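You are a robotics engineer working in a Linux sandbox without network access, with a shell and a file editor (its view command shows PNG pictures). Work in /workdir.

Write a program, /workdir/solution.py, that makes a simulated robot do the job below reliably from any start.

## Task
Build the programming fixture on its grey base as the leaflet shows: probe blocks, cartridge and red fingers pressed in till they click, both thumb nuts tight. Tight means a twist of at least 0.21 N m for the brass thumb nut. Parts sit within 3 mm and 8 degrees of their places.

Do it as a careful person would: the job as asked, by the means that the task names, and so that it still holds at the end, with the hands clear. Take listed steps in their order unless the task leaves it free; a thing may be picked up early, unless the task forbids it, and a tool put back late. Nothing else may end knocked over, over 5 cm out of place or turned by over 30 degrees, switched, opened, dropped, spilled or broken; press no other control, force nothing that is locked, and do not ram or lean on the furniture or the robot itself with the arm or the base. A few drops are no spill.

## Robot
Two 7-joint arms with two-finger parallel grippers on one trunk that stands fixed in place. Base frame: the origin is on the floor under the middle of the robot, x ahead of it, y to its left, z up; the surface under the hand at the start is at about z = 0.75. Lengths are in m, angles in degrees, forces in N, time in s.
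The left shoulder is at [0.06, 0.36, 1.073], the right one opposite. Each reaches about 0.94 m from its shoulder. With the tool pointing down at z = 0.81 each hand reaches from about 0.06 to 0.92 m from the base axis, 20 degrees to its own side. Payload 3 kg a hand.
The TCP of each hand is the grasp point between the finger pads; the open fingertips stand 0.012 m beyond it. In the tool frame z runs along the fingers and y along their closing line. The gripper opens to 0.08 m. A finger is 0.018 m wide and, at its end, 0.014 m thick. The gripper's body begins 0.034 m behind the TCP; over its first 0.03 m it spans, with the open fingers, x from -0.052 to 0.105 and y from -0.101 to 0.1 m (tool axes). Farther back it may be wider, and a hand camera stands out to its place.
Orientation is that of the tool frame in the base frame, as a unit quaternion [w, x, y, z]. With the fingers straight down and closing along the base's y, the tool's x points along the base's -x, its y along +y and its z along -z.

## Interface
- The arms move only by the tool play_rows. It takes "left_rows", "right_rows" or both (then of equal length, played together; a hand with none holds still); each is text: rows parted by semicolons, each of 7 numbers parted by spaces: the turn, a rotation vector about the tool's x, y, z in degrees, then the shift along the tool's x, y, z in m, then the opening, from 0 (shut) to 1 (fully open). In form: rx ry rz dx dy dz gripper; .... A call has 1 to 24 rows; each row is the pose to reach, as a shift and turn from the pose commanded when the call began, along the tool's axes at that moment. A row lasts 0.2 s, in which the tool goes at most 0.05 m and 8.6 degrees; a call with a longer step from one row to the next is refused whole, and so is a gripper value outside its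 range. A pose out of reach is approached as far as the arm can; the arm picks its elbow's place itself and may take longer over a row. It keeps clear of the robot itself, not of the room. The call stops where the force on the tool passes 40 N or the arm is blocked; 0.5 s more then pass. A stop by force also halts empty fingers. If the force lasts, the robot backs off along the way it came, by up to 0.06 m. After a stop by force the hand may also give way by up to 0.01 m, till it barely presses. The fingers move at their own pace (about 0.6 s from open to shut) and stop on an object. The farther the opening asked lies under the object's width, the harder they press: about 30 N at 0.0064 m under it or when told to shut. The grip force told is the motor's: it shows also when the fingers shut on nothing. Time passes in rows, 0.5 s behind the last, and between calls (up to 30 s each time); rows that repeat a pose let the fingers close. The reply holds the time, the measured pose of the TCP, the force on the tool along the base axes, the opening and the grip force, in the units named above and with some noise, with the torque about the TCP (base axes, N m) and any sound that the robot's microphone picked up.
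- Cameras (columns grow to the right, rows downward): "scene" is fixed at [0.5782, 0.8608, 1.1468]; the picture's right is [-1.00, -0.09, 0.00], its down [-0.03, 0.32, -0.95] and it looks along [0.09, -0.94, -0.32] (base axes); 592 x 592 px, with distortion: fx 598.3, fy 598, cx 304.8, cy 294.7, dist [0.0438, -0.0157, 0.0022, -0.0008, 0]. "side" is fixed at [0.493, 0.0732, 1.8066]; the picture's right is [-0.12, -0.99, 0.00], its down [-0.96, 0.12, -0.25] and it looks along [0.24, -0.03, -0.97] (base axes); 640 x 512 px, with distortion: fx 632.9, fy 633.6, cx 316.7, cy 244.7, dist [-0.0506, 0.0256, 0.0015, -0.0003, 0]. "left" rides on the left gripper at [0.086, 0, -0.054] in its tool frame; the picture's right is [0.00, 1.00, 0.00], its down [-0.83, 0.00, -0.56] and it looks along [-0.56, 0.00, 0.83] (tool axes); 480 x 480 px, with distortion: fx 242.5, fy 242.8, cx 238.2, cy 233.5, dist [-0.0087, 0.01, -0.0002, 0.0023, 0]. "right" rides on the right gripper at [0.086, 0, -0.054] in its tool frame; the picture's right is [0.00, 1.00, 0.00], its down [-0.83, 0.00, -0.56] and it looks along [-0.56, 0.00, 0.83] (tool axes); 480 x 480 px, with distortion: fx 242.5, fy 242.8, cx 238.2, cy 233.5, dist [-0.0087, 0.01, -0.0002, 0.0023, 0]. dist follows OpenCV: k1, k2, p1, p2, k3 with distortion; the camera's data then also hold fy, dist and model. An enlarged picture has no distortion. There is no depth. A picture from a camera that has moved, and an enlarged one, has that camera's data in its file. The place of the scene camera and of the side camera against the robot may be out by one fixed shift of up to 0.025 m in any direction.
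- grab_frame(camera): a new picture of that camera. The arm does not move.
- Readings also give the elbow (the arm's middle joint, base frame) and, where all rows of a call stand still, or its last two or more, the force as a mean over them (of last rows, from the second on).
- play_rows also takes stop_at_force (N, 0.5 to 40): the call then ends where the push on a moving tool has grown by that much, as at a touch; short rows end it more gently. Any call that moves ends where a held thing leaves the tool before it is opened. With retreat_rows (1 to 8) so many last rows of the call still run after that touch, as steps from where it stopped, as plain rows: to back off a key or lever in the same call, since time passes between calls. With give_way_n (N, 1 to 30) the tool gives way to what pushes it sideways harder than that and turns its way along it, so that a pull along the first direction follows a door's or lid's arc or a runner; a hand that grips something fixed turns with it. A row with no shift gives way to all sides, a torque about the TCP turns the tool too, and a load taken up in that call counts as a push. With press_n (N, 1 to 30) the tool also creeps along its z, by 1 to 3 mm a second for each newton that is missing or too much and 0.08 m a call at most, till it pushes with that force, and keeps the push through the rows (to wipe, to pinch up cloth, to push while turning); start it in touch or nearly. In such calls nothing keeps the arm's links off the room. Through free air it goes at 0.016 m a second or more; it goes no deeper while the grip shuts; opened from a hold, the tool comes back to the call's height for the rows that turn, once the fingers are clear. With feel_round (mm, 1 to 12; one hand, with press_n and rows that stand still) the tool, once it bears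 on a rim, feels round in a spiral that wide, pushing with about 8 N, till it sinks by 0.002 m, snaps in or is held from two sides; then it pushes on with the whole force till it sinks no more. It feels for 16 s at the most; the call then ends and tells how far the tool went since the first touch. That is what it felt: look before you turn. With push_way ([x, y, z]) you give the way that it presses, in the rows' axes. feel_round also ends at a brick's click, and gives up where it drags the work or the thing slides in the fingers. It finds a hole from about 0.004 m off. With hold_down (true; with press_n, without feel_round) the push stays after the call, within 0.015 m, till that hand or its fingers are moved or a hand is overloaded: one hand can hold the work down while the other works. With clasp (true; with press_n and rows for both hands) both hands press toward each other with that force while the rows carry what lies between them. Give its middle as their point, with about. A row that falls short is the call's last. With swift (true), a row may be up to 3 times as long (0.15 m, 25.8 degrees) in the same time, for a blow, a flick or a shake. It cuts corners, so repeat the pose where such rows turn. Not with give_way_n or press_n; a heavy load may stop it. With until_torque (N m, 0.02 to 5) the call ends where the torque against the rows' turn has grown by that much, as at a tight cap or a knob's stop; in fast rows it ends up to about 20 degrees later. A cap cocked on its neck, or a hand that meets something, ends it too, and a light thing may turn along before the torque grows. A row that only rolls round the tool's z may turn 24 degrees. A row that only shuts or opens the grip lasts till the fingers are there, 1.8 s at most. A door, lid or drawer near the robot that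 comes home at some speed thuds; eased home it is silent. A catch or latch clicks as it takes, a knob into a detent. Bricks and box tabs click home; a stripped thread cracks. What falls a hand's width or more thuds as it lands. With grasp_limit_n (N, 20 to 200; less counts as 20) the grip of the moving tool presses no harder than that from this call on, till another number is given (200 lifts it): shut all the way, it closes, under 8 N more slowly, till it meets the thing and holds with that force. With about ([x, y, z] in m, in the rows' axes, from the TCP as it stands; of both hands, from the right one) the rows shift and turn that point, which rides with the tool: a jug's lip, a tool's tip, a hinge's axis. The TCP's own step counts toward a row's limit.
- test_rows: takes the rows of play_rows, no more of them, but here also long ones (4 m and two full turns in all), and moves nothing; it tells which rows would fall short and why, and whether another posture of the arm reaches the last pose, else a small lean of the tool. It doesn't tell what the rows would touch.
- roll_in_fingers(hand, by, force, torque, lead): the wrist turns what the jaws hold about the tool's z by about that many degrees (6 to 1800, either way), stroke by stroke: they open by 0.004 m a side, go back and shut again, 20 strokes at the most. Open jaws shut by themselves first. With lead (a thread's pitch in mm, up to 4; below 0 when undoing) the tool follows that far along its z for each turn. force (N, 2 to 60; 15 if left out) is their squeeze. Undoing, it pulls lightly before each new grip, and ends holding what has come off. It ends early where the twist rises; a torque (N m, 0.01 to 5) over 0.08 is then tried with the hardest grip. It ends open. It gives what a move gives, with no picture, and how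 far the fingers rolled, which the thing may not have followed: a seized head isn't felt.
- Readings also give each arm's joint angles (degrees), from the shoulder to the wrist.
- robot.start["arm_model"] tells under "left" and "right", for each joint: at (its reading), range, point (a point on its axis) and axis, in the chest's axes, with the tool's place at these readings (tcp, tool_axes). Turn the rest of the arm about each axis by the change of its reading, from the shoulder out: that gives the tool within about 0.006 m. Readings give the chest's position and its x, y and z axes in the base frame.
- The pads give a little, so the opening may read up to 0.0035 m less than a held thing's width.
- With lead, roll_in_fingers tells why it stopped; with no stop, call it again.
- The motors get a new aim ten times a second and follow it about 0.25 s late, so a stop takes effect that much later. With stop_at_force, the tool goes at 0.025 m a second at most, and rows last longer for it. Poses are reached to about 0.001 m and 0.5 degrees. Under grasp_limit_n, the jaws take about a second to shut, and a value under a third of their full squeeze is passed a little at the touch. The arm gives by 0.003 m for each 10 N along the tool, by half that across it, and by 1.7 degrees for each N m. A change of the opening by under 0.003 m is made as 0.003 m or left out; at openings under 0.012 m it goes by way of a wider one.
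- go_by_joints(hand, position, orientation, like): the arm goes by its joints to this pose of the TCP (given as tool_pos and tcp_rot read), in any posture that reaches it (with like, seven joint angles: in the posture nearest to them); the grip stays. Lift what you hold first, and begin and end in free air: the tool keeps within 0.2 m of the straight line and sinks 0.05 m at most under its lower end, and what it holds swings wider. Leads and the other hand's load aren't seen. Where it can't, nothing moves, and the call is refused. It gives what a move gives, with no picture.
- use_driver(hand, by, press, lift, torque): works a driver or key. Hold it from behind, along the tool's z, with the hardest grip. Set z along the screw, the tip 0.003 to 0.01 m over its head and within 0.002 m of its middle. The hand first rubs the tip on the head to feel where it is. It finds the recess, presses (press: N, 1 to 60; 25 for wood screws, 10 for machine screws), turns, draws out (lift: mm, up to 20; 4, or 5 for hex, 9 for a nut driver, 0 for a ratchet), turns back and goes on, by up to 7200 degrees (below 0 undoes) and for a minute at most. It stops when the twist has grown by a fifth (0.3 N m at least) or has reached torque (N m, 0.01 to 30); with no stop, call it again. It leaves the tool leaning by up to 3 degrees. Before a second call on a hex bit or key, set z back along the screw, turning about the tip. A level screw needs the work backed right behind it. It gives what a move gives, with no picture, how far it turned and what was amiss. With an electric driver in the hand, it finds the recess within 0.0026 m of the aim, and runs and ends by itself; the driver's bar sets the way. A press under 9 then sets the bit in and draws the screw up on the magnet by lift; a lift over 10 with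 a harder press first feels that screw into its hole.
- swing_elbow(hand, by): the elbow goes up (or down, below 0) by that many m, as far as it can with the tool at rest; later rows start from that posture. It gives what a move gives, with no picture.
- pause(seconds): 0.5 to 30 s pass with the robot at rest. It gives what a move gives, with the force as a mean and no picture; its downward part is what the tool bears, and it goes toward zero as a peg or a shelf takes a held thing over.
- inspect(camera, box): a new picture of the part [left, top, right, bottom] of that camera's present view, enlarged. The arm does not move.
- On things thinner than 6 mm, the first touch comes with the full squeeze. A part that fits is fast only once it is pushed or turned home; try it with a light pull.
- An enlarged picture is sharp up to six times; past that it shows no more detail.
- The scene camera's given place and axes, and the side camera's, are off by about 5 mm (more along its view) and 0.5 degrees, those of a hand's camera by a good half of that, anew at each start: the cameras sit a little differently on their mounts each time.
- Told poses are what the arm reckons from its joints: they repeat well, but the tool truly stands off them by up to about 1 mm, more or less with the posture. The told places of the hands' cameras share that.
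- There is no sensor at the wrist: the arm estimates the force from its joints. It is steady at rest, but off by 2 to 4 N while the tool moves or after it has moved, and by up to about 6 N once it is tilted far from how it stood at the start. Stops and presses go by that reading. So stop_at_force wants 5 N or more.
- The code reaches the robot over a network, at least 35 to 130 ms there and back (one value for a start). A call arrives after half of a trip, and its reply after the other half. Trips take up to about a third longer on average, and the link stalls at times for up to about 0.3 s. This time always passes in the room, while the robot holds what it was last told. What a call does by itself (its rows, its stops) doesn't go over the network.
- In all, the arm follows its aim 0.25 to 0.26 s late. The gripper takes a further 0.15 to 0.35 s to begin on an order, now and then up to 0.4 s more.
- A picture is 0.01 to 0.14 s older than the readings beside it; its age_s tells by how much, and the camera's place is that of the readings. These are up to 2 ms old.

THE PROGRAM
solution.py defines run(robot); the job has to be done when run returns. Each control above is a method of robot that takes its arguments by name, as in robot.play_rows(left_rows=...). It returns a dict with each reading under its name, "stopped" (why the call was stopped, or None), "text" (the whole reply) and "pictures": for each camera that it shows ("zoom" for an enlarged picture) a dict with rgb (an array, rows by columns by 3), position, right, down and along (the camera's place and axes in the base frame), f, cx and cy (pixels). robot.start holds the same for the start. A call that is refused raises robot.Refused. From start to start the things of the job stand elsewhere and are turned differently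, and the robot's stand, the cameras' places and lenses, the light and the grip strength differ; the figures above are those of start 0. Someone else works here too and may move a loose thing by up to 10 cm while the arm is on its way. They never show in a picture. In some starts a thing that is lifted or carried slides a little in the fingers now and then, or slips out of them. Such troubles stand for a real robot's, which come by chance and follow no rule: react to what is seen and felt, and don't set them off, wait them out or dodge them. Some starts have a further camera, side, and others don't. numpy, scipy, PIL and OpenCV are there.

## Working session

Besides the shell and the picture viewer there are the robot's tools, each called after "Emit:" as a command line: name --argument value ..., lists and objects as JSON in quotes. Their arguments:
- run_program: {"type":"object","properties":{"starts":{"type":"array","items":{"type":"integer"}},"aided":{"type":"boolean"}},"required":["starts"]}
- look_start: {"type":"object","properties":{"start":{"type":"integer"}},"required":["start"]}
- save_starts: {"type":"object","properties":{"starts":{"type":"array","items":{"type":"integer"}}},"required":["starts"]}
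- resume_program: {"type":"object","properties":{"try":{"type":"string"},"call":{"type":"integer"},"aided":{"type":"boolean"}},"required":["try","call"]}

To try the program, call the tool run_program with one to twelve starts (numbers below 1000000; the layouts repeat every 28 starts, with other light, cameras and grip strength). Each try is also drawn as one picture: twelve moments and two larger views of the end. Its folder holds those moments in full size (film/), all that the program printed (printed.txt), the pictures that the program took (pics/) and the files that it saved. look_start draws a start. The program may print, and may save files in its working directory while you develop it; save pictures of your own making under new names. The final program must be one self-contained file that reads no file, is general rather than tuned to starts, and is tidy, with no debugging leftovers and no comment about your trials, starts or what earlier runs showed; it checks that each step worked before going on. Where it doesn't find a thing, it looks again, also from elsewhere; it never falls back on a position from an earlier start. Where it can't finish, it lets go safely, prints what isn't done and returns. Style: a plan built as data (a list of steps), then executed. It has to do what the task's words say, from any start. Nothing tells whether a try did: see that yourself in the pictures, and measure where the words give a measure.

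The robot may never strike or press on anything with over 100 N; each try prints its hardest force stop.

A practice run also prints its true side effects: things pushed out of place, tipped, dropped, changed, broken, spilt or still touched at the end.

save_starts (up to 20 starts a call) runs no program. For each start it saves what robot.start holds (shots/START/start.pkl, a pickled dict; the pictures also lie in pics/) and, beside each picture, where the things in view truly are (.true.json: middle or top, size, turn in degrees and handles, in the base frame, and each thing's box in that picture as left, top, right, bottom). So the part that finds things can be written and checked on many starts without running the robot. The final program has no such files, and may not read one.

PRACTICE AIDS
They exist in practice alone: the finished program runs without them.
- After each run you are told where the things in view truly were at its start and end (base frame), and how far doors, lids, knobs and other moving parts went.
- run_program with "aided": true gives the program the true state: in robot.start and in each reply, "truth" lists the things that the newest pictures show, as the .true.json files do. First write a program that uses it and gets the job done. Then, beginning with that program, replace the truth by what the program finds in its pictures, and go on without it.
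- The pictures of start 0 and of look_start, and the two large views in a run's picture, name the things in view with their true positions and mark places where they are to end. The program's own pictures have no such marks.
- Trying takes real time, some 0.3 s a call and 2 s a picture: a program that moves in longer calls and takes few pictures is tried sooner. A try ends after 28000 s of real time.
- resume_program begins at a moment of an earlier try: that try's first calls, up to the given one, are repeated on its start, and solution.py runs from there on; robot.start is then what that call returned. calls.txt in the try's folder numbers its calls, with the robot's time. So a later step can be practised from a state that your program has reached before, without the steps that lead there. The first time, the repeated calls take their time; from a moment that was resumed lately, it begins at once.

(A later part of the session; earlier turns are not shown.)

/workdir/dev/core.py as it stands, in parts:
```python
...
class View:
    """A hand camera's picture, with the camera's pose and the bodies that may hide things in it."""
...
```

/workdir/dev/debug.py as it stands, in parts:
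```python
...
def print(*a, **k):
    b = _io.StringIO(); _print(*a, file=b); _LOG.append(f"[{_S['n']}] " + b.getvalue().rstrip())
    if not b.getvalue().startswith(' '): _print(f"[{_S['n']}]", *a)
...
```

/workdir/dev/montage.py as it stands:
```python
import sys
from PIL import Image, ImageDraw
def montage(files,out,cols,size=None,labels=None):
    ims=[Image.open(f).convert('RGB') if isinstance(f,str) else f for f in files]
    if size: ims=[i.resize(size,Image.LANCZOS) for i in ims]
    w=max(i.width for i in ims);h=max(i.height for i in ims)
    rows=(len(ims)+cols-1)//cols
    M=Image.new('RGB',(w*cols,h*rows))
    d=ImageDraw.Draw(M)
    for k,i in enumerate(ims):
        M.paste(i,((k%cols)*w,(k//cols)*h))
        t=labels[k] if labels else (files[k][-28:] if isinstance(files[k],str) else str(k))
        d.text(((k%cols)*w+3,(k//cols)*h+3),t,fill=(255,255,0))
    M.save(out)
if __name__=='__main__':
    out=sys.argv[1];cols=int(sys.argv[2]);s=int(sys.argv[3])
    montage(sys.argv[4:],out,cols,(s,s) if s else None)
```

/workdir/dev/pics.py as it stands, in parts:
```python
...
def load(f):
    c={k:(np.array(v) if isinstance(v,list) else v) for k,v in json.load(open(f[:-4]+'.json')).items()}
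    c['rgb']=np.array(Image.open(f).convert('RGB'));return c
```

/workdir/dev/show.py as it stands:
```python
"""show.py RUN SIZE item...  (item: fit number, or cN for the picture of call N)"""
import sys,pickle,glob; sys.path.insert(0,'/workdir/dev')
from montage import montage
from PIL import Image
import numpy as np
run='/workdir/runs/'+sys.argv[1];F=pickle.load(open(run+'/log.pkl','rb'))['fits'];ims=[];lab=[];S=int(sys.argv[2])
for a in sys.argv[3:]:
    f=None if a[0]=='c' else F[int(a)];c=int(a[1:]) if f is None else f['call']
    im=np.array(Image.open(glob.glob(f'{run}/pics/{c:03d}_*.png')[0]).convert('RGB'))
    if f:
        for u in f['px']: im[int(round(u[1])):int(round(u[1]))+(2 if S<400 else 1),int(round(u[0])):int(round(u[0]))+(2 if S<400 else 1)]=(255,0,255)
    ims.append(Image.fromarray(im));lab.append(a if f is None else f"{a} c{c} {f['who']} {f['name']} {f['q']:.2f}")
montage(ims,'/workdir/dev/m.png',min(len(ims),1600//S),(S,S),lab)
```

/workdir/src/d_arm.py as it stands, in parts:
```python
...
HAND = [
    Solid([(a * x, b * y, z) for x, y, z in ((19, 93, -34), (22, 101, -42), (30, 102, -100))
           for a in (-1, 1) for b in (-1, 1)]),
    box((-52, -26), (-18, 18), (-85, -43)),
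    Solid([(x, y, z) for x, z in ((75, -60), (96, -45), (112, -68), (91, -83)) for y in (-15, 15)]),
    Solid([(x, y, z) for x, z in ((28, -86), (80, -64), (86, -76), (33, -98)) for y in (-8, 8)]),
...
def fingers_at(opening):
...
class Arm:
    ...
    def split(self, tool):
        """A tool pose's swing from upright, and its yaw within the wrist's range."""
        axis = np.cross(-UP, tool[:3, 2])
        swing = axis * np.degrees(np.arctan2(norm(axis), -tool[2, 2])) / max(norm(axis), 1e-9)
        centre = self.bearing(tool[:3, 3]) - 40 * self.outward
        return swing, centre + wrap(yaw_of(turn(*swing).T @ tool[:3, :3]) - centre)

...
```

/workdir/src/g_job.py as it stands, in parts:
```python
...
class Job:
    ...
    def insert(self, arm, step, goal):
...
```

```bash
cd /workdir; awk '/=== step 0/,/=== step 3/' runs/010_start0/log.txt | sed -e 's/ j4.*j7 [-0-9.]*//' -e 's/  */ /g' | cut -c1-230 | grep -v "^\[[0-9]*\] call play . 1 t" | head -90
```

```text
[85] === step 0 probe block clock 85.4 real 51
[85] route [ 620.89 -127.14 759.04] left cost 1.4 width 0.022 lean 0 yaw -121 -> -90 slack 38 at [-0. 0. 19.]
[86] call play r 8 t 87.9 [ 439.4 -460.1 1001.9] F [2.2, 1.2, -2.1] Tz -0.09 o 0.0799 0.1
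[87] call play l 19 t 93.0 [ 620.3 -127.5 813.8] F [0.2, -0.2, 1.1] Tz 0.02 o 0.0284 0.0
[89] fit#23 measure probe block 1 q=0.53 [ 620.2 -127.2 759.04] yaw -120.76 tilt 0.0 d [-0.08 0.17 -0. ] [ 0. 0. -0.17] true-err [ 0.2 -0.2 -2.96] tilt 0
[90] call play l 7 {'stop_at_force': 9} t 96.1 [ 620.8 -127.8 782.9] F [-0.1, 1.4, 0.0] Tz 0.1 o 0.0284 0.0
[92] fit#24 measure probe block 1 q=0.70 [ 620.5 -127.11 759.04] yaw -121.03 tilt 0.0 d [ 0.17 -0.13 0. ] [-0. 0. -0.27] true-err [ 0.5 -0.11 -2.96] tilt 0
[92] fit#25 measure probe block 2 q=0.80 [ 620. -127.68 758.07] yaw -120.96 tilt 0.0 d [-0.5 -0.57 -0.96] [-0.01 0. 0.07] true-err [ 0. -0.68 -3.93] tilt 0
[93] call play l 3 {'stop_at_force': 9} t 98.4 [ 619.7 -128.2 769.8] F [-1.6, 2.3, 0.8] Tz 0.11 o 0.0284 0.0
[95] fit#26 measure probe block 1 q=0.60 [ 619.91 -128. 758.07] yaw -121.05 tilt 0.0 d [0.32 0.36 0. ] [ 0. 0. -0.09] true-err [-0.09 -1. -3.93] tilt 0
[95] fit#27 measure probe block 3 q=0.67 [ 620.07 -127.62 758.51] yaw -121.10 tilt 0.0 d [0.16 0.38 0.44] [-0. -0. -0.05] true-err [ 0.07 -0.62 -3.49] tilt 0
[101] call play l 3 {'grasp_limit_n': 60} t 104.9 [ 620.4 -127.8 769.6] F [-0.8, 1.7, 0.2] Tz -0.01 o 0.0212 30.3
[102] fit#28 check_load probe block 1 q=0.94 [ 620.95 -127.39 759.07] yaw -121.06 tilt 0.6 d [ 0.64 0.6 -0.56] [-0.07 -0.64 -0.09] true-err [ 0.95 0.61 -2.93] tilt 0
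[102] fit#29 check_load probe block 1 q=0.81 [ 620.49 -128.31 758.2 ] yaw -121.33 tilt 2.0 d [-0.39 0.69 0.3 ] [ 0.03 -2.07 0.18] true-err [ 0.49 -0.31 -3.8 ] tilt 0
[103] call play l 3 t 106.1 [ 620.4 -127.7 777.6] F [0.1, 1.3, -1.8] Tz 0.06 o 0.0212 30.1
[104] fit#30 check_load probe block 1 q=0.87 [ 620.37 -128.11 766.2 ] yaw -121.14 tilt 2.1 d [ 0.02 -0.15 0.01] [-0. -0.06 -0.15] true-err [ 0.37 -0.11 -3.8 ] tilt 0
[104] fit#31 check_load probe block 1 q=0.86 [ 620.35 -128.15 766.16] yaw -121.15 tilt 2.1 d [-0.02 -0.15 0.04] [ 0. -0.11 -0.14] true-err [ 0.35 -0.15 -3.84] tilt 0
[105] call play l 5 t 107.7 [ 620.7 -127.4 873.4] F [-0.6, 0.9, -1.0] Tz -0.05 o 0.0212 30.3
[106] call play l 8 t 109.9 [769.6 71.3 873.3] F [-0.2, 2.1, 0.1] Tz 0.11 o 0.0212 29.9
[107] call play l 4 t 111.2 [770. 73. 819.3] F [-0.1, 1.1, 1.2] Tz 0.06 o 0.0212 30.4
[109] fit#32 check_load probe block 1 q=0.90 [770.26 73.57 808.31] yaw -89.73 tilt 0.7 d [ 0.58 0.09 -0.43] [ 0.05 0.74 -0.22] true-err [ 0.26 0.57 -3.69] tilt 2
[109] fit#33 check_load probe block 1 q=0.81 [770.27 73.44 808.56] yaw -89.70 tilt 2.2 d [ 0.46 0.1 -0.69] [ 0.07 2.24 -0.25] true-err [ 0.27 0.44 -3.44] tilt 2
[117] call play l 7 {'stop_at_force': 7} t 119.9 [769.9 72.3 802. ] F [-0.5, 0.9, 2.5] Tz 0.03 o 0.0212 30.3
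[118] call play l 2 {'stop_at_force': 7} t 120.8 [770.3 72. 800.8] F [-1.8, 1.0, 5.2] Tz 0.11 o 0.0212 29.9
[118] height 1.0130528999572341 None [-1.8 1. 5.2]
[119] call play l 10 {'press_n': 28, 'push_way': [0.0, 0.0, 1.0]} t 123.4 [770.3 72.2 799.7] F [-15.5, 6.1, 28.7] Tz 0.06 o 0.0212 29.7 ['heard: snap']
[119] pressed -0.08647786367355081 [-15.5 6.1 28.7]
[120] call play l 3 t 125.6 [770.2 72.2 799.7] F [-2.0, -0.1, 2.4] Tz -0.02 o 0.0281 0.0
[121] call play l 5 t 127.2 [769.8 72.7 830. ] F [-1.7, 0.6, -2.0] Tz 0.18 o 0.0281 0.0
[123] fit#34 measure probe block 1 q=0.85 [770.34 72.17 789.04] yaw -90.23 tilt 0.0 d [ 0.08 -0.07 0. ] [-0. 0. -0.02] true-err [ 0.34 0.17 -2.96] tilt 0
[123] === step 1 probe block clock 128.2 real 76
[123] route [ 708.6 -125.6 759.04] right cost 3.8 width 0.022 lean 12 yaw 132 -> 90 slack 22 at [ 1.46 -0. 20.4 ]
[124] call play l 3 t 129.7 [769.8 72.3 873.6] F [-0.4, 3.1, -1.2] Tz 0.0 o 0.0281 0.0
[125] call play l 16 t 133.4 [ 442.5 461.7 1004.4] F [-0.6, 0.4, -0.6] Tz -0.03 o 0.0281 0.1
[126] call play r 18 t 137.6 [ 709.8 -127.3 836.4] F [0.4, -0.2, -2.1] Tz -0.12 o 0.0292 0.1
[127] call play r 2 t 138.5 [ 709.2 -126.6 815. ] F [-0.2, 0.5, -2.6] Tz -0.12 o 0.0292 0.0
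[129] fit#35 measure probe block 1 q=0.69 [ 708.82 -126.58 759.04] yaw -48.36 tilt 0.0 d [-0.23 0.11 -0. ] [-0. -0. -0.07] true-err [ 0.82 -0.58 -2.96] tilt 0
[130] call play r 7 {'stop_at_force': 9} t 141.6 [ 709.8 -128.3 784.2] F [-0.4, 1.5, -1.9] Tz -0.1 o 0.0292 0.1
[132] fit#36 measure probe block 1 q=0.58 [ 709.41 -126.83 759.04] yaw -48.99 tilt 0.0 d [-0.03 -0.04 0. ] [ 0. 0. -0.62] true-err [ 1.41 -0.83 -2.96] tilt 0
[132] fit#37 measure probe block 2 q=0.53 [ 709.5 -127.07 759.29] yaw -48.73 tilt 0.0 d [ 0.09 -0.24 0.25] [0.01 0.01 0.25] true-err [ 1.5 -1.07 -2.71] tilt 0
[133] call play r 3 {'stop_at_force': 9} t 143.9 [ 710.9 -127.6 772.7] F [-0.1, 1.4, -1.9] Tz -0.02 o 0.0292 0.1
[135] fit#38 measure probe block 1 q=0.62 [ 709.44 -127.26 759.29] yaw -48.47 tilt 0.0 d [-0.27 0.05 -0. ] [-0. -0. 0.27] true-err [ 1.44 -1.26 -2.71] tilt 0
[135] fit#39 measure probe block 3 q=0.63 [ 708.71 -126.04 758.47] yaw -48.25 tilt 0.0 d [-0.74 1.22 -0.82] [0.01 0.01 0.22] true-err [ 0.71 -0.04 -3.53] tilt 0
[139] call play r 3 {'grasp_limit_n': 60} t 148.9 [ 709.7 -127.8 771. ] F [-0.4, 1.1, -2.6] Tz -0.05 o 0.0212 30.5
[140] fit#40 check_load probe block 1 q=0.88 [ 708.88 -126.21 758.63] yaw -48.32 tilt 0.8 d [ 0.17 -0.01 -0.2 ] [ 0.08 -0.88 0.02] true-err [ 0.88 -0.21 -3.37] tilt 0
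[140] fit#41 check_load probe block 1 q=0.83 [ 708.53 -125.77 758.31] yaw -48.15 tilt 1.3 d [-0.31 -0.05 0.22] [ 0.01 -1.38 -0.14] true-err [ 0.53 0.23 -3.69] tilt 0
[141] call play r 3 t 150.2 [ 709.6 -128.1 778.2] F [-0.1, 0.7, -3.8] Tz -0.12 o 0.0212 29.7
[142] fit#42 check_load probe block 1 q=0.67 [ 707.89 -125.63 764.52] yaw -48.09 tilt 3.6 d [-0.46 0.11 1.11] [ 0.06 -2.33 -0.1 ] true-err [ 0.89 0.37 -2.48] tilt 3
[142] fit#43 check_load probe block 1 q=0.66 [ 707.94 -125.69 764.46] yaw -48.06 tilt 2.9 d [-0.37 0.13 1.15] [ 0.01 -1.65 -0.12] true-err [ 0.94 0.31 -2.54] tilt 3
[143] call play r 6 t 152.0 [ 709.2 -127.7 883.9] F [1.0, 0.0, -2.6] Tz -0.16 o 0.022 0.5
[144] call play r 7 t 154.0 [771.2 5.3 883.7] F [0.9, -1.2, -1.4] Tz -0.02 o 0.0212 30.3
[145] call play r 5 t 155.5 [770.6 6.4 821.8] F [1.1, 0.6, -2.1] Tz -0.06 o 0.0212 29.4
[147] fit#44 check_load probe block 1 q=0.67 [770.76 8.37 807.64] yaw -90.30 tilt 0.7 d [ 0.1 0.03 -0.03] [ 0.07 -0.8 0.04] true-err [ 0.76 0.37 -2.36] tilt 6
[147] fit#45 check_load probe block 1 q=0.71 [770.76 8.41 807.39] yaw -90.30 tilt 0.5 d [0.1 0.03 0.22] [0.07 0.41 0.04] true-err [ 0.76 0.41 -2.61] tilt 6
[151] call play r 7 {'stop_at_force': 7} t 160.9 [770.4 6.6 805.7] F [0.8, 2.8, -1.6] Tz -0.02 o 0.0212 29.3
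[152] call play r 2 {'stop_at_force': 7} t 161.8 [770.6 6.8 804.6] F [-1.2, 2.4, 2.0] Tz 0.0 o 0.0212 29.5
[152] height 1.7434646620144711 None [-1.2 2.4 2. ]
[153] call play r 10 {'press_n': 28, 'push_way': [0.17, 0.0, 0.99]} t 164.4 [770.7 6.7 804.3] F [-14.7, -4.3, 28.3] Tz -0.01 o 0.0212 30.1
[153] pressed 1.448466935386583 [-14.7 -4.3 28.3]
[154] call play r 3 t 167.3 [770.9 6.6 805.4] F [0.7, 0.4, -3.2] Tz -0.08 o 0.0281 0.1
[155] call play r 5 t 168.9 [770.4 6.4 829.9] F [0.2, -0.5, -2.8] Tz -0.15 o 0.0281 0.1
[157] fit#46 measure probe block 1 q=0.57 [771.18 10. 788.78] yaw -89.85 tilt 0.0 d [ 0.18 -0.13 0. ] [ 0. -0. 0.06] true-err [ 1.18 2. -4.22] tilt 0
[157] === step 2 cartridge clock 169.9 real 99
[157] route [ 616.84 -324.89 766.04] right cost 0.3 width 0.044 lean 0 yaw -31 -> -0 slack 129 at [-0. -0. 29.]
[157] route [ 616.84 -324.89 766.04] left cost 1.1 width 0.044 lean 12 yaw -31 -> -0 slack 20 at [-0. -1.46 30.4 ]
[158] call play r 3 t 171.2 [770.7 6.4 874.7] F [1.7, -0.3, -3.6] Tz -0.13 o 0.0511 0.1
[159] call play r 17 t 175.2 [ 616. -325.3 875.9] F [0.8, 1.4, -2.2] Tz -0.13 o 0.0511 0.1
[160] call play r 4 t 176.5 [ 616.3 -324.6 828.1] F [0.4, 0.3, -2.1] Tz -0.08 o 0.0511 0.0
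[162] fit#47 measure cartridge 1 q=0.00 [ 622.7 -322.61 766.04] yaw -121.04 tilt 0.0 d [0. 0. 0.] [0. 0. 0.]
[162] the cartridge is no longer where it was
[163] call play r 8 t 179.8 [ 680.4 -159.5 1000.2] F [0.8, -1.1, -2.5] Tz -0.06 o 0.0799 0.0
[165] fit#48 survey cartridge 1 q=0.87 [ 664.21 -267.41 766.04] yaw -122.21 tilt 0.0 d [ 0.48 0.01 -0. ] [-0. -0. 3.79]
[165] route [ 664.21 -267.41 766.04] right cost 0.4 width 0.044 lean 0 yaw -32 -> -0 slack 129 at [-0. -0. 29.]
[165] route [ 664.21 -267.41 766.04] left cost 1.1 width 0.044 lean 12 yaw -32 -> -0 slack 20 at [-0. -1.46 30.4 ]
[166] call play r 6 t 181.8 [ 664.4 -267.4 827.8] F [1.3, -0.1, -1.5] Tz -0.04 o 0.0511 0.1
[168] fit#49 measure cartridge 1 q=0.50 [ 663.55 -267.55 766.04] yaw -122.34 tilt 0.0 d [0.01 0.34 0. ] [ 0. -0. -0.13]
[169] call play r 7 {'stop_at_force': 9} t 184.9 [ 664. -267.3 796.7] F [0.8, 0.2, -0.3] Tz -0.1 o 0.0511 0.1
[171] fit#50 measure cartridge 1 q=0.55 [ 663.02 -268.06 766.04] yaw -122.40 tilt 0.0 d [-0. -0.28 -0. ] [-0. -0. -0.06]
[171] fit#51 measure cartridge 2 q=0.41 [ 662.75 -267.46 766.46] yaw -122.39 tilt 0.0 d [-0.27 0.6 0.43] [ 0.01 -0. 0. ]
[172] call play r 4 {'stop_at_force': 9} t 187.4 [ 662.6 -266.9 781.3] F [0.9, 0.5, -0.7] Tz -0.07 o 0.0511 0.0
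[174] fit#52 measure cartridge 1 q=0.59 [ 662.38 -267.3 766.46] yaw -122.48 tilt 0.0 d [ 0.55 -0.42 -0. ] [-0. -0. -0.09]
[174] fit#53 measure cartridge 3 q=0.38 [ 662.69 -267.44 766.26] yaw -122.47 tilt 0.0 d [ 0.31 -0.14 -0.2 ] [ 0.01 -0.01 0.01]
[180] call play r 3 {'grasp_limit_n': 60} t 194.4 [ 662.6 -267. 780.2] F [0.7, 0.0, -1.1] Tz -0.05 o 0.0432 30.3
[181] fit#54 check_load cartridge 1 q=0.84 [ 661.18 -267.14 766.54] yaw -122.43 tilt 4.6 d [ 1.45 -0.56 -0.29] [ 0.02 4.7 -0.07]
[181] fit#55 check_load cartridge 1 q=0.86 [ 661.37 -267.2 766.42] yaw -122.39 tilt 5.1 d [ 1.27 -0.51 -0.16] [-0.01 5.21 -0.11]
[182] call play r 3 t 195.6 [ 662.5 -267.1 787.8] F [0.5, 0.0, -2.2] Tz -0.14 o 0.0432 30.1
[183] fit#56 check_load cartridge 1 q=0.82 [ 661.2 -267.26 774.09] yaw -122.38 tilt 4.8 d [ 0.08 -0.01 -0.07] [-0.05 -0.3 0. ]
[183] fit#57 check_load cartridge 1 q=0.84 [ 661.27 -267.31 774.03] yaw -122.37 tilt 5.0 d [-0.01 -0.01 -0.01] [-0.06 -0.04 -0.01]
[185] call play r 10 t 199.0 [600.1 41.6 809.3] F [1.1, -0.9, -2.6] Tz -0.15 o 0.0432 30.5
[186] call play r 2 t 199.9 [598.7 41.3 791.1] F [0.3, -1.1, -1.4] Tz 0.05 o 0.0432 30.0
```

```bash
cd /workdir; cat > dev/lg.sh <<'E'
#!/bin/bash
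# lg.sh RUN FROMSTEP TOSTEP [grep pattern]
awk "/=== step $2 /,/=== step $3 /" /workdir/runs/$1/log.txt | sed -e 's/ j4.*j7 [-0-9.]*//' -e 's/  */ /g' -e 's/\[ /[/g' -e 's/ \]/]/g' -e "s/'stop_at_force'/sf/" -e 's/call play //' -e 's/ t [0-9.]* / /' | cut -c1-${W:-260} | grep -E "${4:-.}"
E
chmod +x dev/lg.sh; grep -E "heard|stop[a-z]* |o 0.0[0-5][0-9]* ([0-9]|1[0-9])\.[0-9] .*xxx" runs/010_start0/log.txt | sed -e 's/ j4.*j7 [-0-9.]*//' -e 's/  */ /g' | cut -c1-420; python3 -c "
import json,glob
d=json.load(open(glob.glob('shots/0/pics/*side*.true.json')[0]))
d=d['things'] if isinstance(d,dict) else d
for t in d: print(t['name'],t.get('size'),t.get('centre'))"
```

```text
[119] call play l 10 {'press_n': 28, 'push_way': [0.0, 0.0, 1.0]} t 123.4 [770.3 72.2 799.7] F [-15.5, 6.1, 28.7] Tz 0.06 o 0.0212 29.7 ['heard: snap']
[225] call play l 7 {'stop_at_force': 7} t 242.3 [816. 40.2 814.4] F [3.0, 0.1, 1.3] Tz 0.05 o 0.0432 30.1 stopped in row 7 (left hand): the force on the tool changed by as much as was asked; the commanded pose now lies on the row's line, as far along as the tool got ["stopped in row 7 (left hand): the force on the tool changed by as much as was asked; the commanded pose now lies on the row's line, as far along as th
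[225] height 4.332694099753565 stopped in row 7 (left hand): the force on the tool changed by as much as was asked; the commanded pose now lies on the row's line, as far along as the tool got [3. 0.1 1.3]
[299] call play l 18 {'stop_at_force': 7} t 323.5 [768.6 -41.7 849. ] F [2.1, 2.2, 0.8] Tz 0.04 o 0.0162 30.4 stopped in row 9 (left hand): the force on the tool changed by as much as was asked; the commanded pose now lies on the row's line, as far along as the tool got ["stopped in row 9 (left hand): the force on the tool changed by as much as was asked; the commanded pose now lies on the row's line, as far along as
[299] height 51.18574491837624 stopped in row 9 (left hand): the force on the tool changed by as much as was asked; the commanded pose now lies on the row's line, as far along as the tool got [2.1 2.2 0.8]
[334] call play l 5 {'stop_at_force': 7} t 362.4 [770.4 78.8 806.5] F [-1.6, 2.2, 0.3] Tz 0.03 o 0.0558 29.9 stopped in row 5 (left hand): the force on the tool changed by as much as was asked; the commanded pose now lies on the row's line, as far along as the tool got ["stopped in row 5 (left hand): the force on the tool changed by as much as was asked; the commanded pose now lies on the row's line, as far along as 
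[334] height 4.537055078475238 stopped in row 5 (left hand): the force on the tool changed by as much as was asked; the commanded pose now lies on the row's line, as far along as the tool got [-1.6 2.2 0.3]
[372] call play r 8 {'stop_at_force': 7} t 403.9 [787.8 63. 823.6] F [1.4, -0.3, -1.1] Tz -0.02 o 0.0076 30.4 stopped in row 8 (right hand): the force on the tool changed by as much as was asked; the commanded pose now lies on the row's line, as far along as the tool got ["stopped in row 8 (right hand): the force on the tool changed by as much as was asked; the commanded pose now lies on the row's line, as far along 
[372] height 6.91513750222128 stopped in row 8 (right hand): the force on the tool changed by as much as was asked; the commanded pose now lies on the row's line, as far along as the tool got [ 1.4 -0.3 -1.1]
[647] call play l 7 {'stop_at_force': 7} t 695.6 [770.7 122.1 855.6] F [-1.0, 0.0, 1.3] Tz 0.0 o 0.0266 30.0 stopped in row 6 (left hand): the force on the tool changed by as much as was asked; the commanded pose now lies on the row's line, as far along as the tool got ["stopped in row 6 (left hand): the force on the tool changed by as much as was asked; the commanded pose now lies on the row's line, as far along as 
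[647] height 7.018009772400191 stopped in row 6 (left hand): the force on the tool changed by as much as was asked; the commanded pose now lies on the row's line, as far along as the tool got [-1. 0. 1.3]
[685] call play r 7 {'stop_at_force': 7} t 876.4 [771. -41.2 857.7] F [0.8, 0.1, -1.2] Tz -0.08 o 0.0266 30.0 stopped in row 6 (right hand): the force on the tool changed by as much as was asked; the commanded pose now lies on the row's line, as far along as the tool got ["stopped in row 6 (right hand): the force on the tool changed by as much as was asked; the commanded pose now lies on the row's line, as far along 
[685] height 9.020744169196737 stopped in row 6 (right hand): the force on the tool changed by as much as was asked; the commanded pose now lies on the row's line, as far along as the tool got [ 0.8 0.1 -1.2]
[735] call play r 10 {'press_n': 28, 'push_way': [0.26, 0.0, 0.97]} t 1177.2 [769. 70.8 849.4] F [-7.1, -4.6, 28.4] Tz -0.19 o 0.0148 29.9 ['heard: snap']
[774] call play r 11 {'stop_at_force': 7} t 1218.6 [769.5 8.6 852.9] F [1.0, 0.5, -0.1] Tz -0.2 o 0.0148 30.3 stopped in row 11 (right hand): the force on the tool changed by as much as was asked; the commanded pose now lies on the row's line, as far along as the tool got ["stopped in row 11 (right hand): the force on the tool changed by as much as was asked; the commanded pose now lies on the row's line, as far alon
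[774] height 5.875636673426166 stopped in row 11 (right hand): the force on the tool changed by as much as was asked; the commanded pose now lies on the row's line, as far along as the tool got [ 1. 0.5 -0.1]
[775] call play r 10 {'press_n': 28, 'push_way': [0.06, 0.0, 1.0]} t 1221.2 [770.4 8. 848.1] F [-7.7, -6.0, 28.6] Tz -0.2 o 0.0148 29.8 ['heard: snap']
cream nest plate [0.192, 0.056, 0.006] [0.658, 0.295, 0.769]
orange pressure bar [0.192, 0.03, 0.008] [0.763, 0.304, 0.77]
short white sleeve [0.018, 0.018, 0.014] [0.846, 0.39, 0.761]
long black sleeve [0.018, 0.018, 0.024] [0.85, 0.338, 0.766]
short white sleeve [0.018, 0.018, 0.014] [0.855, 0.286, 0.761]
long black sleeve [0.018, 0.018, 0.024] [0.859, 0.234, 0.766]
steel locating pin [0.009, 0.009, 0.02] [0.838, -0.173, 0.782]
steel locating pin [0.009, 0.009, 0.02] [0.831, -0.213, 0.782]
steel locating pin [0.009, 0.009, 0.02] [0.824, -0.252, 0.782]
steel locating pin [0.009, 0.009, 0.02] [0.818, -0.292, 0.782]
brown probe block [0.036, 0.022, 0.024] [0.708, -0.126, 0.762]
red pressure finger [0.016, 0.016, 0.037] [0.811, -0.331, 0.773]
brass thumb nut [0.028, 0.028, 0.015] [0.675, -0.188, 0.757]
brown probe block [0.036, 0.022, 0.024] [0.62, -0.127, 0.762]
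red pressure finger [0.016, 0.016, 0.037] [0.804, -0.371, 0.773]
brass thumb nut [0.028, 0.028, 0.015] [0.617, -0.253, 0.757]
```

```bash
cd /workdir; python3 dev/show.py 010_start0 480 27 29 33 39 43 45
```

```text
Traceback (most recent call last):
  File "/workdir/dev/show.py", line 9, in <module>
    im=np.array(Image.open(glob.glob(f'{run}/pics/{c:03d}_*.png')[0]).convert('RGB'))
                           ~~~~~~~~~~~~~~~~~~~~~~~~~~~~~~~~~~~~~~^^^
IndexError: list index out of range
```

View /workdir/dev/m.png

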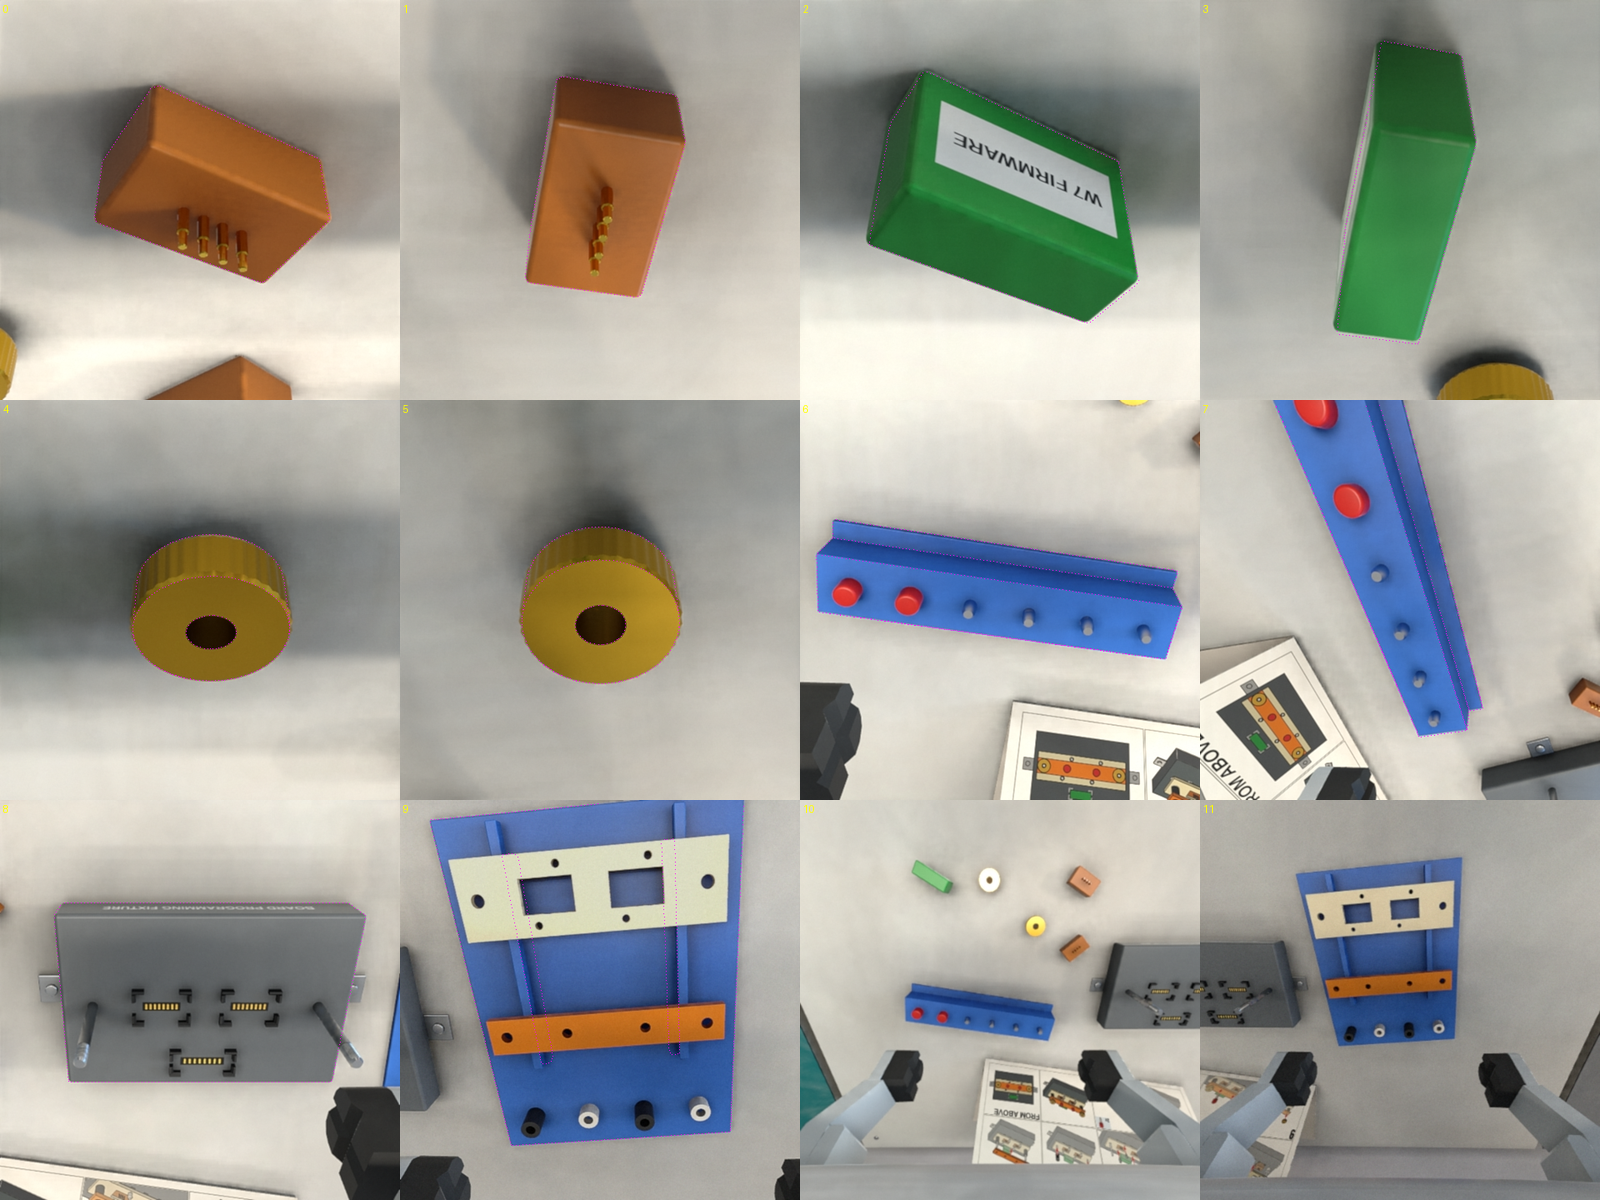

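```bash
cd /workdir; ls runs/010_start0/pics | wc -l; ls runs/010_start0/pics | tr '\n' ' ' | cut -c1-2500; echo; sed -n '1,8p;95,104p' runs/010_start0/calls.txt | cut -c1-150
```

```text
374
000_left.json 000_left.png 000_right.json 000_right.png 000_scene.json 000_scene.png 000_side.json 000_side.png 005_right.json 005_right.png 006_zoom.json 006_zoom.png 009_zoom.json 009_zoom.png 013_zoom.json 013_zoom.png 016_zoom.json 016_zoom.png 020_zoom.json 020_zoom.png 023_zoom.json 023_zoom.png 027_zoom.json 027_zoom.png 030_zoom.json 030_zoom.png 034_zoom.json 034_zoom.png 039_zoom.json 039_zoom.png 043_zoom.json 043_zoom.png 046_zoom.json 046_zoom.png 050_zoom.json 050_zoom.png 053_zoom.json 053_zoom.png 057_zoom.json 057_zoom.png 060_zoom.json 060_zoom.png 064_zoom.json 064_zoom.png 068_right.json 068_right.png 069_zoom.json 069_zoom.png 070_zoom.json 070_zoom.png 071_zoom.json 071_zoom.png 072_zoom.json 072_zoom.png 073_zoom.json 073_zoom.png 074_zoom.json 074_zoom.png 075_zoom.json 075_zoom.png 076_zoom.json 076_zoom.png 077_zoom.json 077_zoom.png 078_zoom.json 078_zoom.png 079_zoom.json 079_zoom.png 080_zoom.json 080_zoom.png 081_zoom.json 081_zoom.png 082_zoom.json 082_zoom.png 086_left.json 086_left.png 087_zoom.json 087_zoom.png 088_zoom.json 088_zoom.png 089_zoom.json 089_zoom.png 090_zoom.json 090_zoom.png 091_zoom.json 091_zoom.png 092_zoom.json 092_zoom.png 093_zoom.json 093_zoom.png 097_right.json 097_right.png 098_zoom.json 098_zoom.png 103_zoom.json 103_zoom.png 106_zoom.json 106_zoom.png 110_zoom.json 110_zoom.png 118_zoom.json 118_zoom.png 120_zoom.json 120_zoom.png 126_zoom.json 126_zoom.png 142_zoom.json 142_zoom.png 149_zoom.json 149_zoom.png 153_zoom.json 153_zoom.png 156_zoom.json 156_zoom.png 161_zoom.json 161_zoom.png 164_zoom.json 164_zoom.png 169_zoom.json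 169_zoom.png 181_zoom.json 181_zoom.png 187_zoom.json 187_zoom.png 189_right.json 189_right.png 190_zoom.json 190_zoom.png 193_zoom.json 193_zoom.png 197_zoom.json 197_zoom.png 200_zoom.json 200_zoom.png 207_zoom.json 207_zoom.png 209_zoom.json 209_zoom.png 214_zoom.json 214_zoom.png 226_zoom.json 226_zoom.png 230_zoom.json 230_zoom.png 233_zoom.json 233_zoom.png 240_zoom.json 240_zoom.png 242_zoom.json 242_zoom.png 248_zoom.json 248_zoom.png 261_zoom.json 261_zoom.png 266_zoom.json 266_zoom.png 270_zoom.json 270_zoom.png 273_zoom.json 273_zoom.png 278_zoom.json 278_zoom.png 280_zoom.json 280_zoom.png 285_zoom.json 285_zoom.png 297_zoom.json 297_zoom.png 303_zoom.json 303_zoom.png 306_zoom.json 306_zoom.png 309_zoom.json 309_zoom.png 318_zoom.json 318_zoom.png 320_zoom.json 320_zoom.png 325_zoom.json 325_zoom.png 339_zoom.json 339_zoom.png 343_zoom.json 343_zoom.png 346_

1 2.4 s play_rows
2 4.3 s play_rows
3 7.1 s play_rows
4 7.1 s grab_frame
5 7.2 s inspect
6 9.6 s play_rows
7 10.7 s pause
8 10.7 s inspect
95 99.5 s inspect
96 100.3 s play_rows
97 101.0 s play_rows
98 101.8 s play_rows
99 102.6 s play_rows
100 103.3 s play_rows
101 104.9 s play_rows
102 104.9 s inspect
103 106.1 s play_rows
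104 106.1 s inspect
```

```bash
cd /workdir; cat > dev/rl.py <<'E'
"""Run loader: R=Run('010_start0'); R.picture(call), R.view(call)"""
import sys,pickle,glob,json,os; sys.path.insert(0,'/workdir/dev')
import numpy as np
from PIL import Image
class Run:
    def __init__(s,name):
        s.dir='/workdir/runs/'+name; s.log=pickle.load(open(s.dir+'/log.pkl','rb')); s.fits=s.log['fits']; s.views=s.log['views']
        files=sorted([f for f in glob.glob(s.dir+'/pics/*.png') if not os.path.basename(f).startswith('000_')],key=lambda f:int(os.path.basename(f).split('_')[0]))
        calls=sorted(s.views)
        if len(files)<len(calls): print('pictures missing',len(files),len(calls)); s.files=dict(zip(calls,files))
        else: s.files=dict(zip(calls,files[len(files)-len(calls):]))
    def rgb(s,c): return np.array(Image.open(s.files[c]).convert('RGB'))
    def picture(s,c):
        p=json.load(open(s.files[c][:-4]+'.json')); p['rgb']=s.rgb(c)
        if 'f' not in p: p['f']=p['fx']
        return p
    def view(s,c):
        import core
        v=s.views[c]
        return core.View(s.picture(c),v['camera'],[(v['tool'],core.fingers_at(v['opening'])+core.HAND[:1],0.4e-3)])
E
cat > dev/show.py <<'E'
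"""show.py RUN SIZE item...  (item: fit number, or cN for the picture of call N)"""
import sys; sys.path.insert(0,'/workdir/dev')
from montage import montage
from rl import *
R=Run(sys.argv[1]);F=R.fits;ims=[];lab=[];S=int(sys.argv[2])
for a in sys.argv[3:]:
    f=None if a[0]=='c' else F[int(a)];c=int(a[1:]) if f is None else f['call']
    im=R.rgb(c)
    if f:
        for u in f['px']: im[int(round(u[1])):int(round(u[1]))+(2 if S<450 else 1),int(round(u[0])):int(round(u[0]))+(2 if S<450 else 1)]=(255,0,255)
    ims.append(Image.fromarray(im));lab.append(a if f is None else f"{a} c{c} {f['who']} {f['name']} {f['q']:.2f}")
montage(ims,'/workdir/dev/m.png',min(len(ims),1600//S),(S,S),lab)
E
cat runs/010_start0/pics/006_zoom.json; python3 dev/show.py 010_start0 400 27 29 33 39 43 45 55 46
```

```text
{"position": [0.6002, -0.1591, 1.0596], "right": [0.0045, 1.0, -0.0019], "down": [0.8746, -0.0029, 0.4849], "along": [0.4849, -0.0038, -0.8746], "f": 457.8, "cx": 25.1, "cy": 240.8, "age_s": 0.023}
```

View /workdir/dev/m.png

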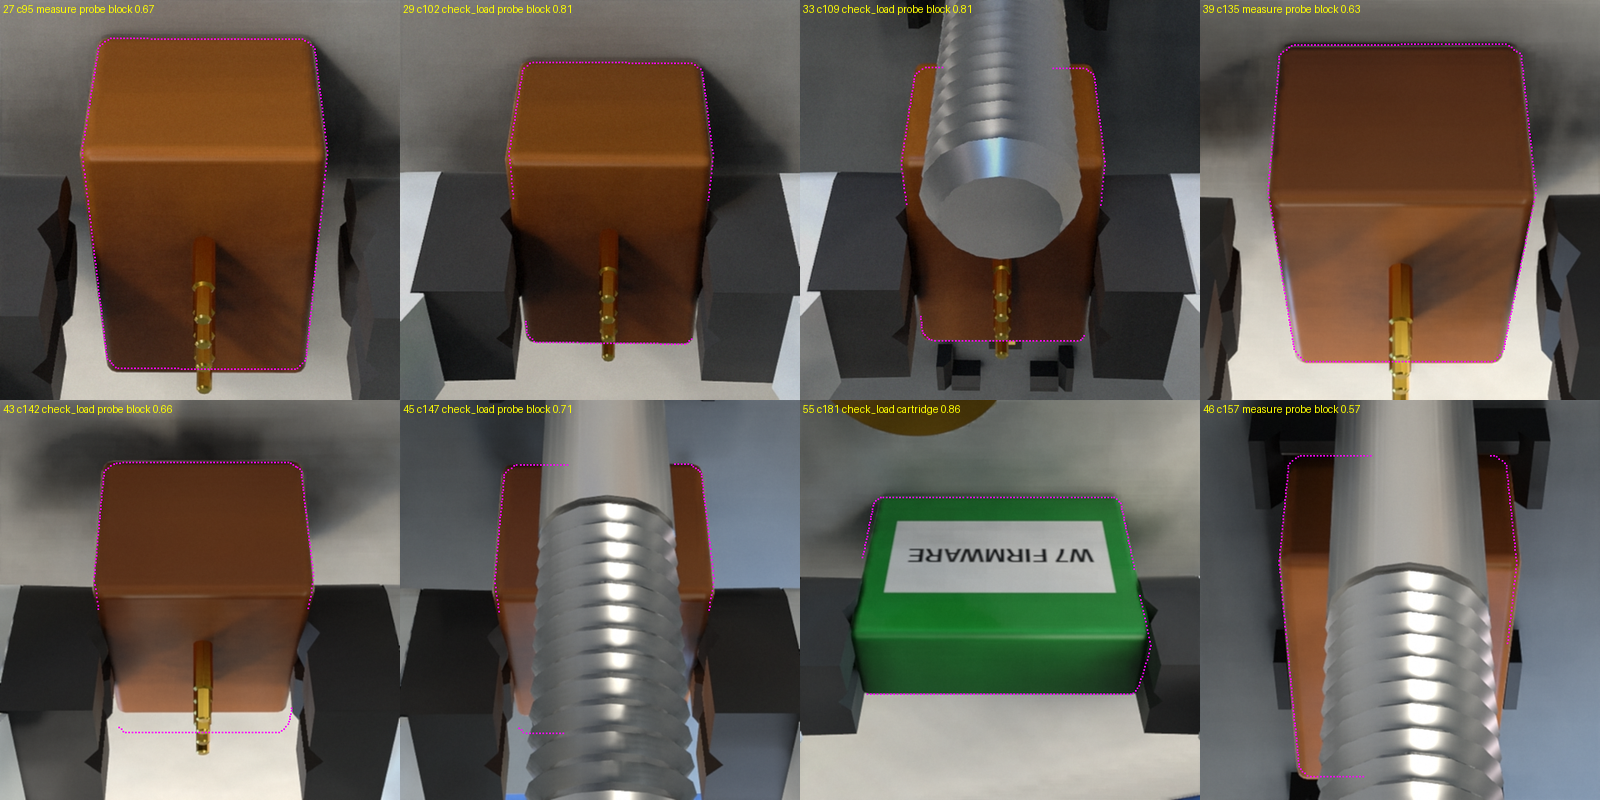

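```bash
cd /workdir; W=200 dev/lg.sh 010_start0 2 8 "step|route|check_load|height|pressed|press_n|sf: 7|not seen|grasp_limit" | awk '!/check_load/ || (++n%2==0)' | sed -e 's/stopped in row.*got/STOP/' -e 's/stopped in row.*/STOP/' | tail -n +9
```

```text
[187] fit#59 check_load cartridge 1 q=0.83 [598.97 40.4 777.33] yaw -89.97 tilt 0.1 d [0.06 -0.01 -0.03] [-0.03 0.24 -0.13]
[194] route [599.97 40.86 766.04] left cost 1.1 width 0.044 lean 12 yaw -0 -> -0 slack 20 at [-0. -1.46 30.4]
[210] l 3 {'grasp_limit_n': 60} [600.1 41.5 780.8] F [0.2, 1.3, 1.2] Tz -0.08 o 0.0432 30.0
[211] fit#66 check_load cartridge 1 q=0.86 [600.61 41.28 766.48] yaw -90.24 tilt 3.1 d [0.89 -0.13 -1.34] [0.02 3.29 0.08]
[213] fit#68 check_load cartridge 1 q=0.86 [600.4 41.04 774.34] yaw -90.16 tilt 3.5 d [0.09 -0.04 -0.08] [-0.09 0.38 -0.1]
[218] fit#70 check_load cartridge 1 q=0.86 [817.07 39.47 813.66] yaw -90.32 tilt 0.6 d [0.23 -0.09 -0.24] [-0.03 0.92 0.09]
[225] l 7 {sf: 7} [816. 40.2 814.4] F [3.0, 0.1, 1.3] Tz 0.05 o 0.0432 30.1 STOP
[225] height 4.332694099753565 STOP [3. 0.1 
[226] l 10 {'press_n': 28, 'push_way': [0.29, 0.0, 0.96]} [816. 39.7 814.3] F [-15.1, 8.6, 28.1] Tz -0.1 o 0.0432 29.4
[226] pressed 4.243006534887073 [-15.1 8.6 28.1]
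[230] not seen in its place
[230] === step 3 white sleeve clock 249.9 real 144
[230] route [847.13 387.83 762.04] left cost 0.1 width 0.018000000000000002 lean 4 yaw 1 -> -20 slack 69 at [-0. -0.49 16.03]
[245] l 3 {'grasp_limit_n': 60} [845. 390. 770.9] F [0.1, 1.4, 1.2] Tz -0.08 o 0.0173 30.0
[246] fit#78 check_load white sleeve 1 q=0.97 [845.72 390.29 762.13] yaw -83.27 tilt 0.3 d [-0.02 0.11 -0.55] [0.03 -0.19 -0.02] true-err [-0.28 0.29 1.13] tilt 0
[248] fit#80 check_load white sleeve 1 q=0.98 [846.19 390.49 769.93] yaw -83.25 tilt 0.2 d [0.03 0. -0.01] [-0.01 0.08 -0.] true-err [0.19 0.49 0.93] tilt 0
[253] fit#82 check_load white sleeve 1 q=0.98 [769.92 121.21 868.64] yaw -110.47 tilt 0.3 d [0.02 -0.03 -0.01] [-0. 0.01 -0.01] true-err [-0.08 0.21 0.64] tilt 0
[259] l 8 {sf: 7} [769.8 122.8 859.7] F [0.5, 0.6, 1.7] Tz 0.14 o 0.0173 29.8
[260] l 18 {sf: 7} [769.7 121.9 824.9] F [-0.6, 1.5, 2.0] Tz 0.1 o 0.0173 30.4
[260] height 28.101999269150802 None [-0.6 1.5 2.]
[264] === step 4 white sleeve clock 289.2 real 168
[264] route [856.13 284.08 762.04] left cost 0.6 width 0.018000000000000002 lean 12 yaw -10 -> -30 slack 28 at [-0.25 -1.43 16.9]
[282] l 3 {'grasp_limit_n': 60} [853.1 286.8 771.8] F [1.7, 1.1, 0.3] Tz -0.01 o 0.0166 30.0
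[283] fit#90 check_load white sleeve 1 q=0.99 [854.5 286.75 762.] yaw -90.74 tilt 0.1 d [0.03 0.11 -0.03] [0.02 0.06 -0.02] true-err [-0.5 0.75 1.] tilt 0
[285] fit#92 check_load white sleeve 1 q=0.99 [854.18 286.73 769.81] yaw -90.74 tilt 0.1 d [0.02 -0.02 -0.01] [-0.01 0.03 -0.] true-err [-0.82 0.73 0.81] tilt 0
[290] fit#94 check_load white sleeve 1 q=0.92 [769.36 -42.72 868.82] yaw -110.35 tilt 0.1 d [0. -0. -0.02] [0.03 -0.04 -0.02] true-err [-0.64 0.28 0.82] tilt 0
[298] l 8 {sf: 7} [767.8 -41.7 860.5] F [0.5, 0.2, -0.4] Tz -0.03 o 0.0162 30.2
[299] l 18 {sf: 7} [768.6 -41.7 849.] F [2.1, 2.2, 0.8] Tz 0.04 o 0.0162 30.4 STOP
[299] height 51.18574491837624 STOP [2.1 2.2
[303] not seen in its place
[303] === step 5 nest plate clock 327.5 real 191
[303] route [659. 293.51 770.04] left cost 2.4 width 0.056 lean 0 yaw -85 -> -90 slack 40 at [-38. -0. 7.]
[321] l 3 {'grasp_limit_n': 60} [654.6 333.1 773.7] F [-1.1, 1.8, 0.7] Tz 0.08 o 0.0558 29.3
[322] fit#102 check_load nest plate 1 q=0.99 [657.99 295.32 769.78] yaw -85.06 tilt 0.2 d [-0.05 -0.18 -0.13] [-0.02 0.05 -0.23] true-err [-0.01 0.32 0.78] tilt 0
[324] fit#104 check_load nest plate 1 q=0.99 [657.81 295.09 777.4] yaw -85.04 tilt 0.0 d [-0.04 0. 0.03] [0.09 0.01 -0.] true-err [-0.19 0.09 0.4] tilt 0
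[329] fit#106 check_load nest plate 1 q=0.95 [770.07 39.07 864.52] yaw -90.25 tilt 0.1 d [-0.05 0.01 0.08] [0.04 0.03 0.01] true-err [0.07 0.07 0.52] tilt 0
[332] l 8 {sf: 7} [770.3 78.5 851.3] F [-2.1, 1.7, 0.9] Tz 0.07 o 0.0558 29.8
[333] l 20 {sf: 7} [769.9 78.6 810.9] F [0.2, 1.0, 0.2] Tz 0.14 o 0.0558 30.1
[334] l 5 {sf: 7} [770.4 78.8 806.5] F [-1.6, 2.2, 0.3] Tz 0.03 o 0.0558 29.9 STOP
[334] height 4.537055078475238 STOP [-1.6 2.
[338] === step 6 locating pin clock 366.6 real 218
[338] route [831.72 -211.88 783.04] right cost 5.4 width 0.009000000000000001 lean 24 yaw 10 -> 20 slack 34 at [0.49 -2.8 23.52]
[356] r 3 {'grasp_limit_n': 60} [828.7 -212.5 796.4] F [1.6, 0.2, -0.2] Tz -0.17 o 0.0076 29.9
[357] fit#114 check_load locating pin 1 q=0.98 [831.72 -212.59 782.78] yaw -95.74 tilt 0.1 d [0.05 0.2 -0.17] [0.02 0.18 -0.01] true-err [0.72 0.41 0.78] tilt 0
[359] fit#116 check_load locating pin 1 q=0.95 [832.44 -212.88 798.39] yaw -95.70 tilt 0.4 d [-0.11 0. 0.04] [0.14 -0.49 -0.06] true-err [1.44 0.12 0.39] tilt 0
[364] fit#118 check_load locating pin 1 q=0.78 [789.91 63.26 822.76] yaw -80.30 tilt 0.1 d [-0.01 0.01 0.] [-0.07 -0.09 0.03] true-err [0.91 0.26 0.76] tilt 1
[372] r 8 {sf: 7} [787.8 63. 823.6] F [1.4, -0.3, -1.1] Tz -0.02 o 0.0076 30.4 STOP
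[372] height 6.91513750222128 STOP [1.4 -0.
[376] === step 7 locating pin clock 408.1 real 242
[376] route [824.97 -251.21 783.04] right cost 0.6 width 0.009000000000000001 lean 12 yaw 10 -> 50 slack 29 at [0.25 -1.43 22.7]
[392] r 3 {'grasp_limit_n': 60} [823.6 -252.6 796.] F [2.2, -0.9, -1.8] Tz -0.11 o 0.0076 30.1
[393] fit#127 check_load locating pin 1 q=0.99 [825.19 -252.54 782.75] yaw -85.28 tilt 0.1 d [-0. -0.22 0.03] [-0.01 -0.01 0.01] true-err [1.19 -0.54 0.75] tilt 0
[395] fit#129 check_load locating pin 1 q=0.92 [825.05 -252.05 798.64] yaw -85.24 tilt 0.3 d [-0.05 -0.02 0.02] [0.09 -0.22 -0.02] true-err [0.05 -0.05 0.64] tilt 0
[400] fit#131 check_load locating pin 1 q=0.94 [789.87 -0.03 823.14] yaw -50.32 tilt 0.5 d [-0.01 -0.03 0.01] [0.11 -0.05 -0.02] true-err [0.87 -0.03 1.14] tilt 0
[405] r 8 {sf: 7} [789.1 -0.7 821.9] F [-0.9, -1.1, 3.9] Tz -0.03 o 0.0076 30.5
[406] r 4 {sf: 7} [789.7 -1.1 819.8] F [-1.9, -2.0, 9.8] Tz -0.02 o 0.0076 30.0
[406] height 3.498381295914177 None [-1.9 -2. 9.8]
[410] === step 8 locating pin clock 443.9 real 266
```

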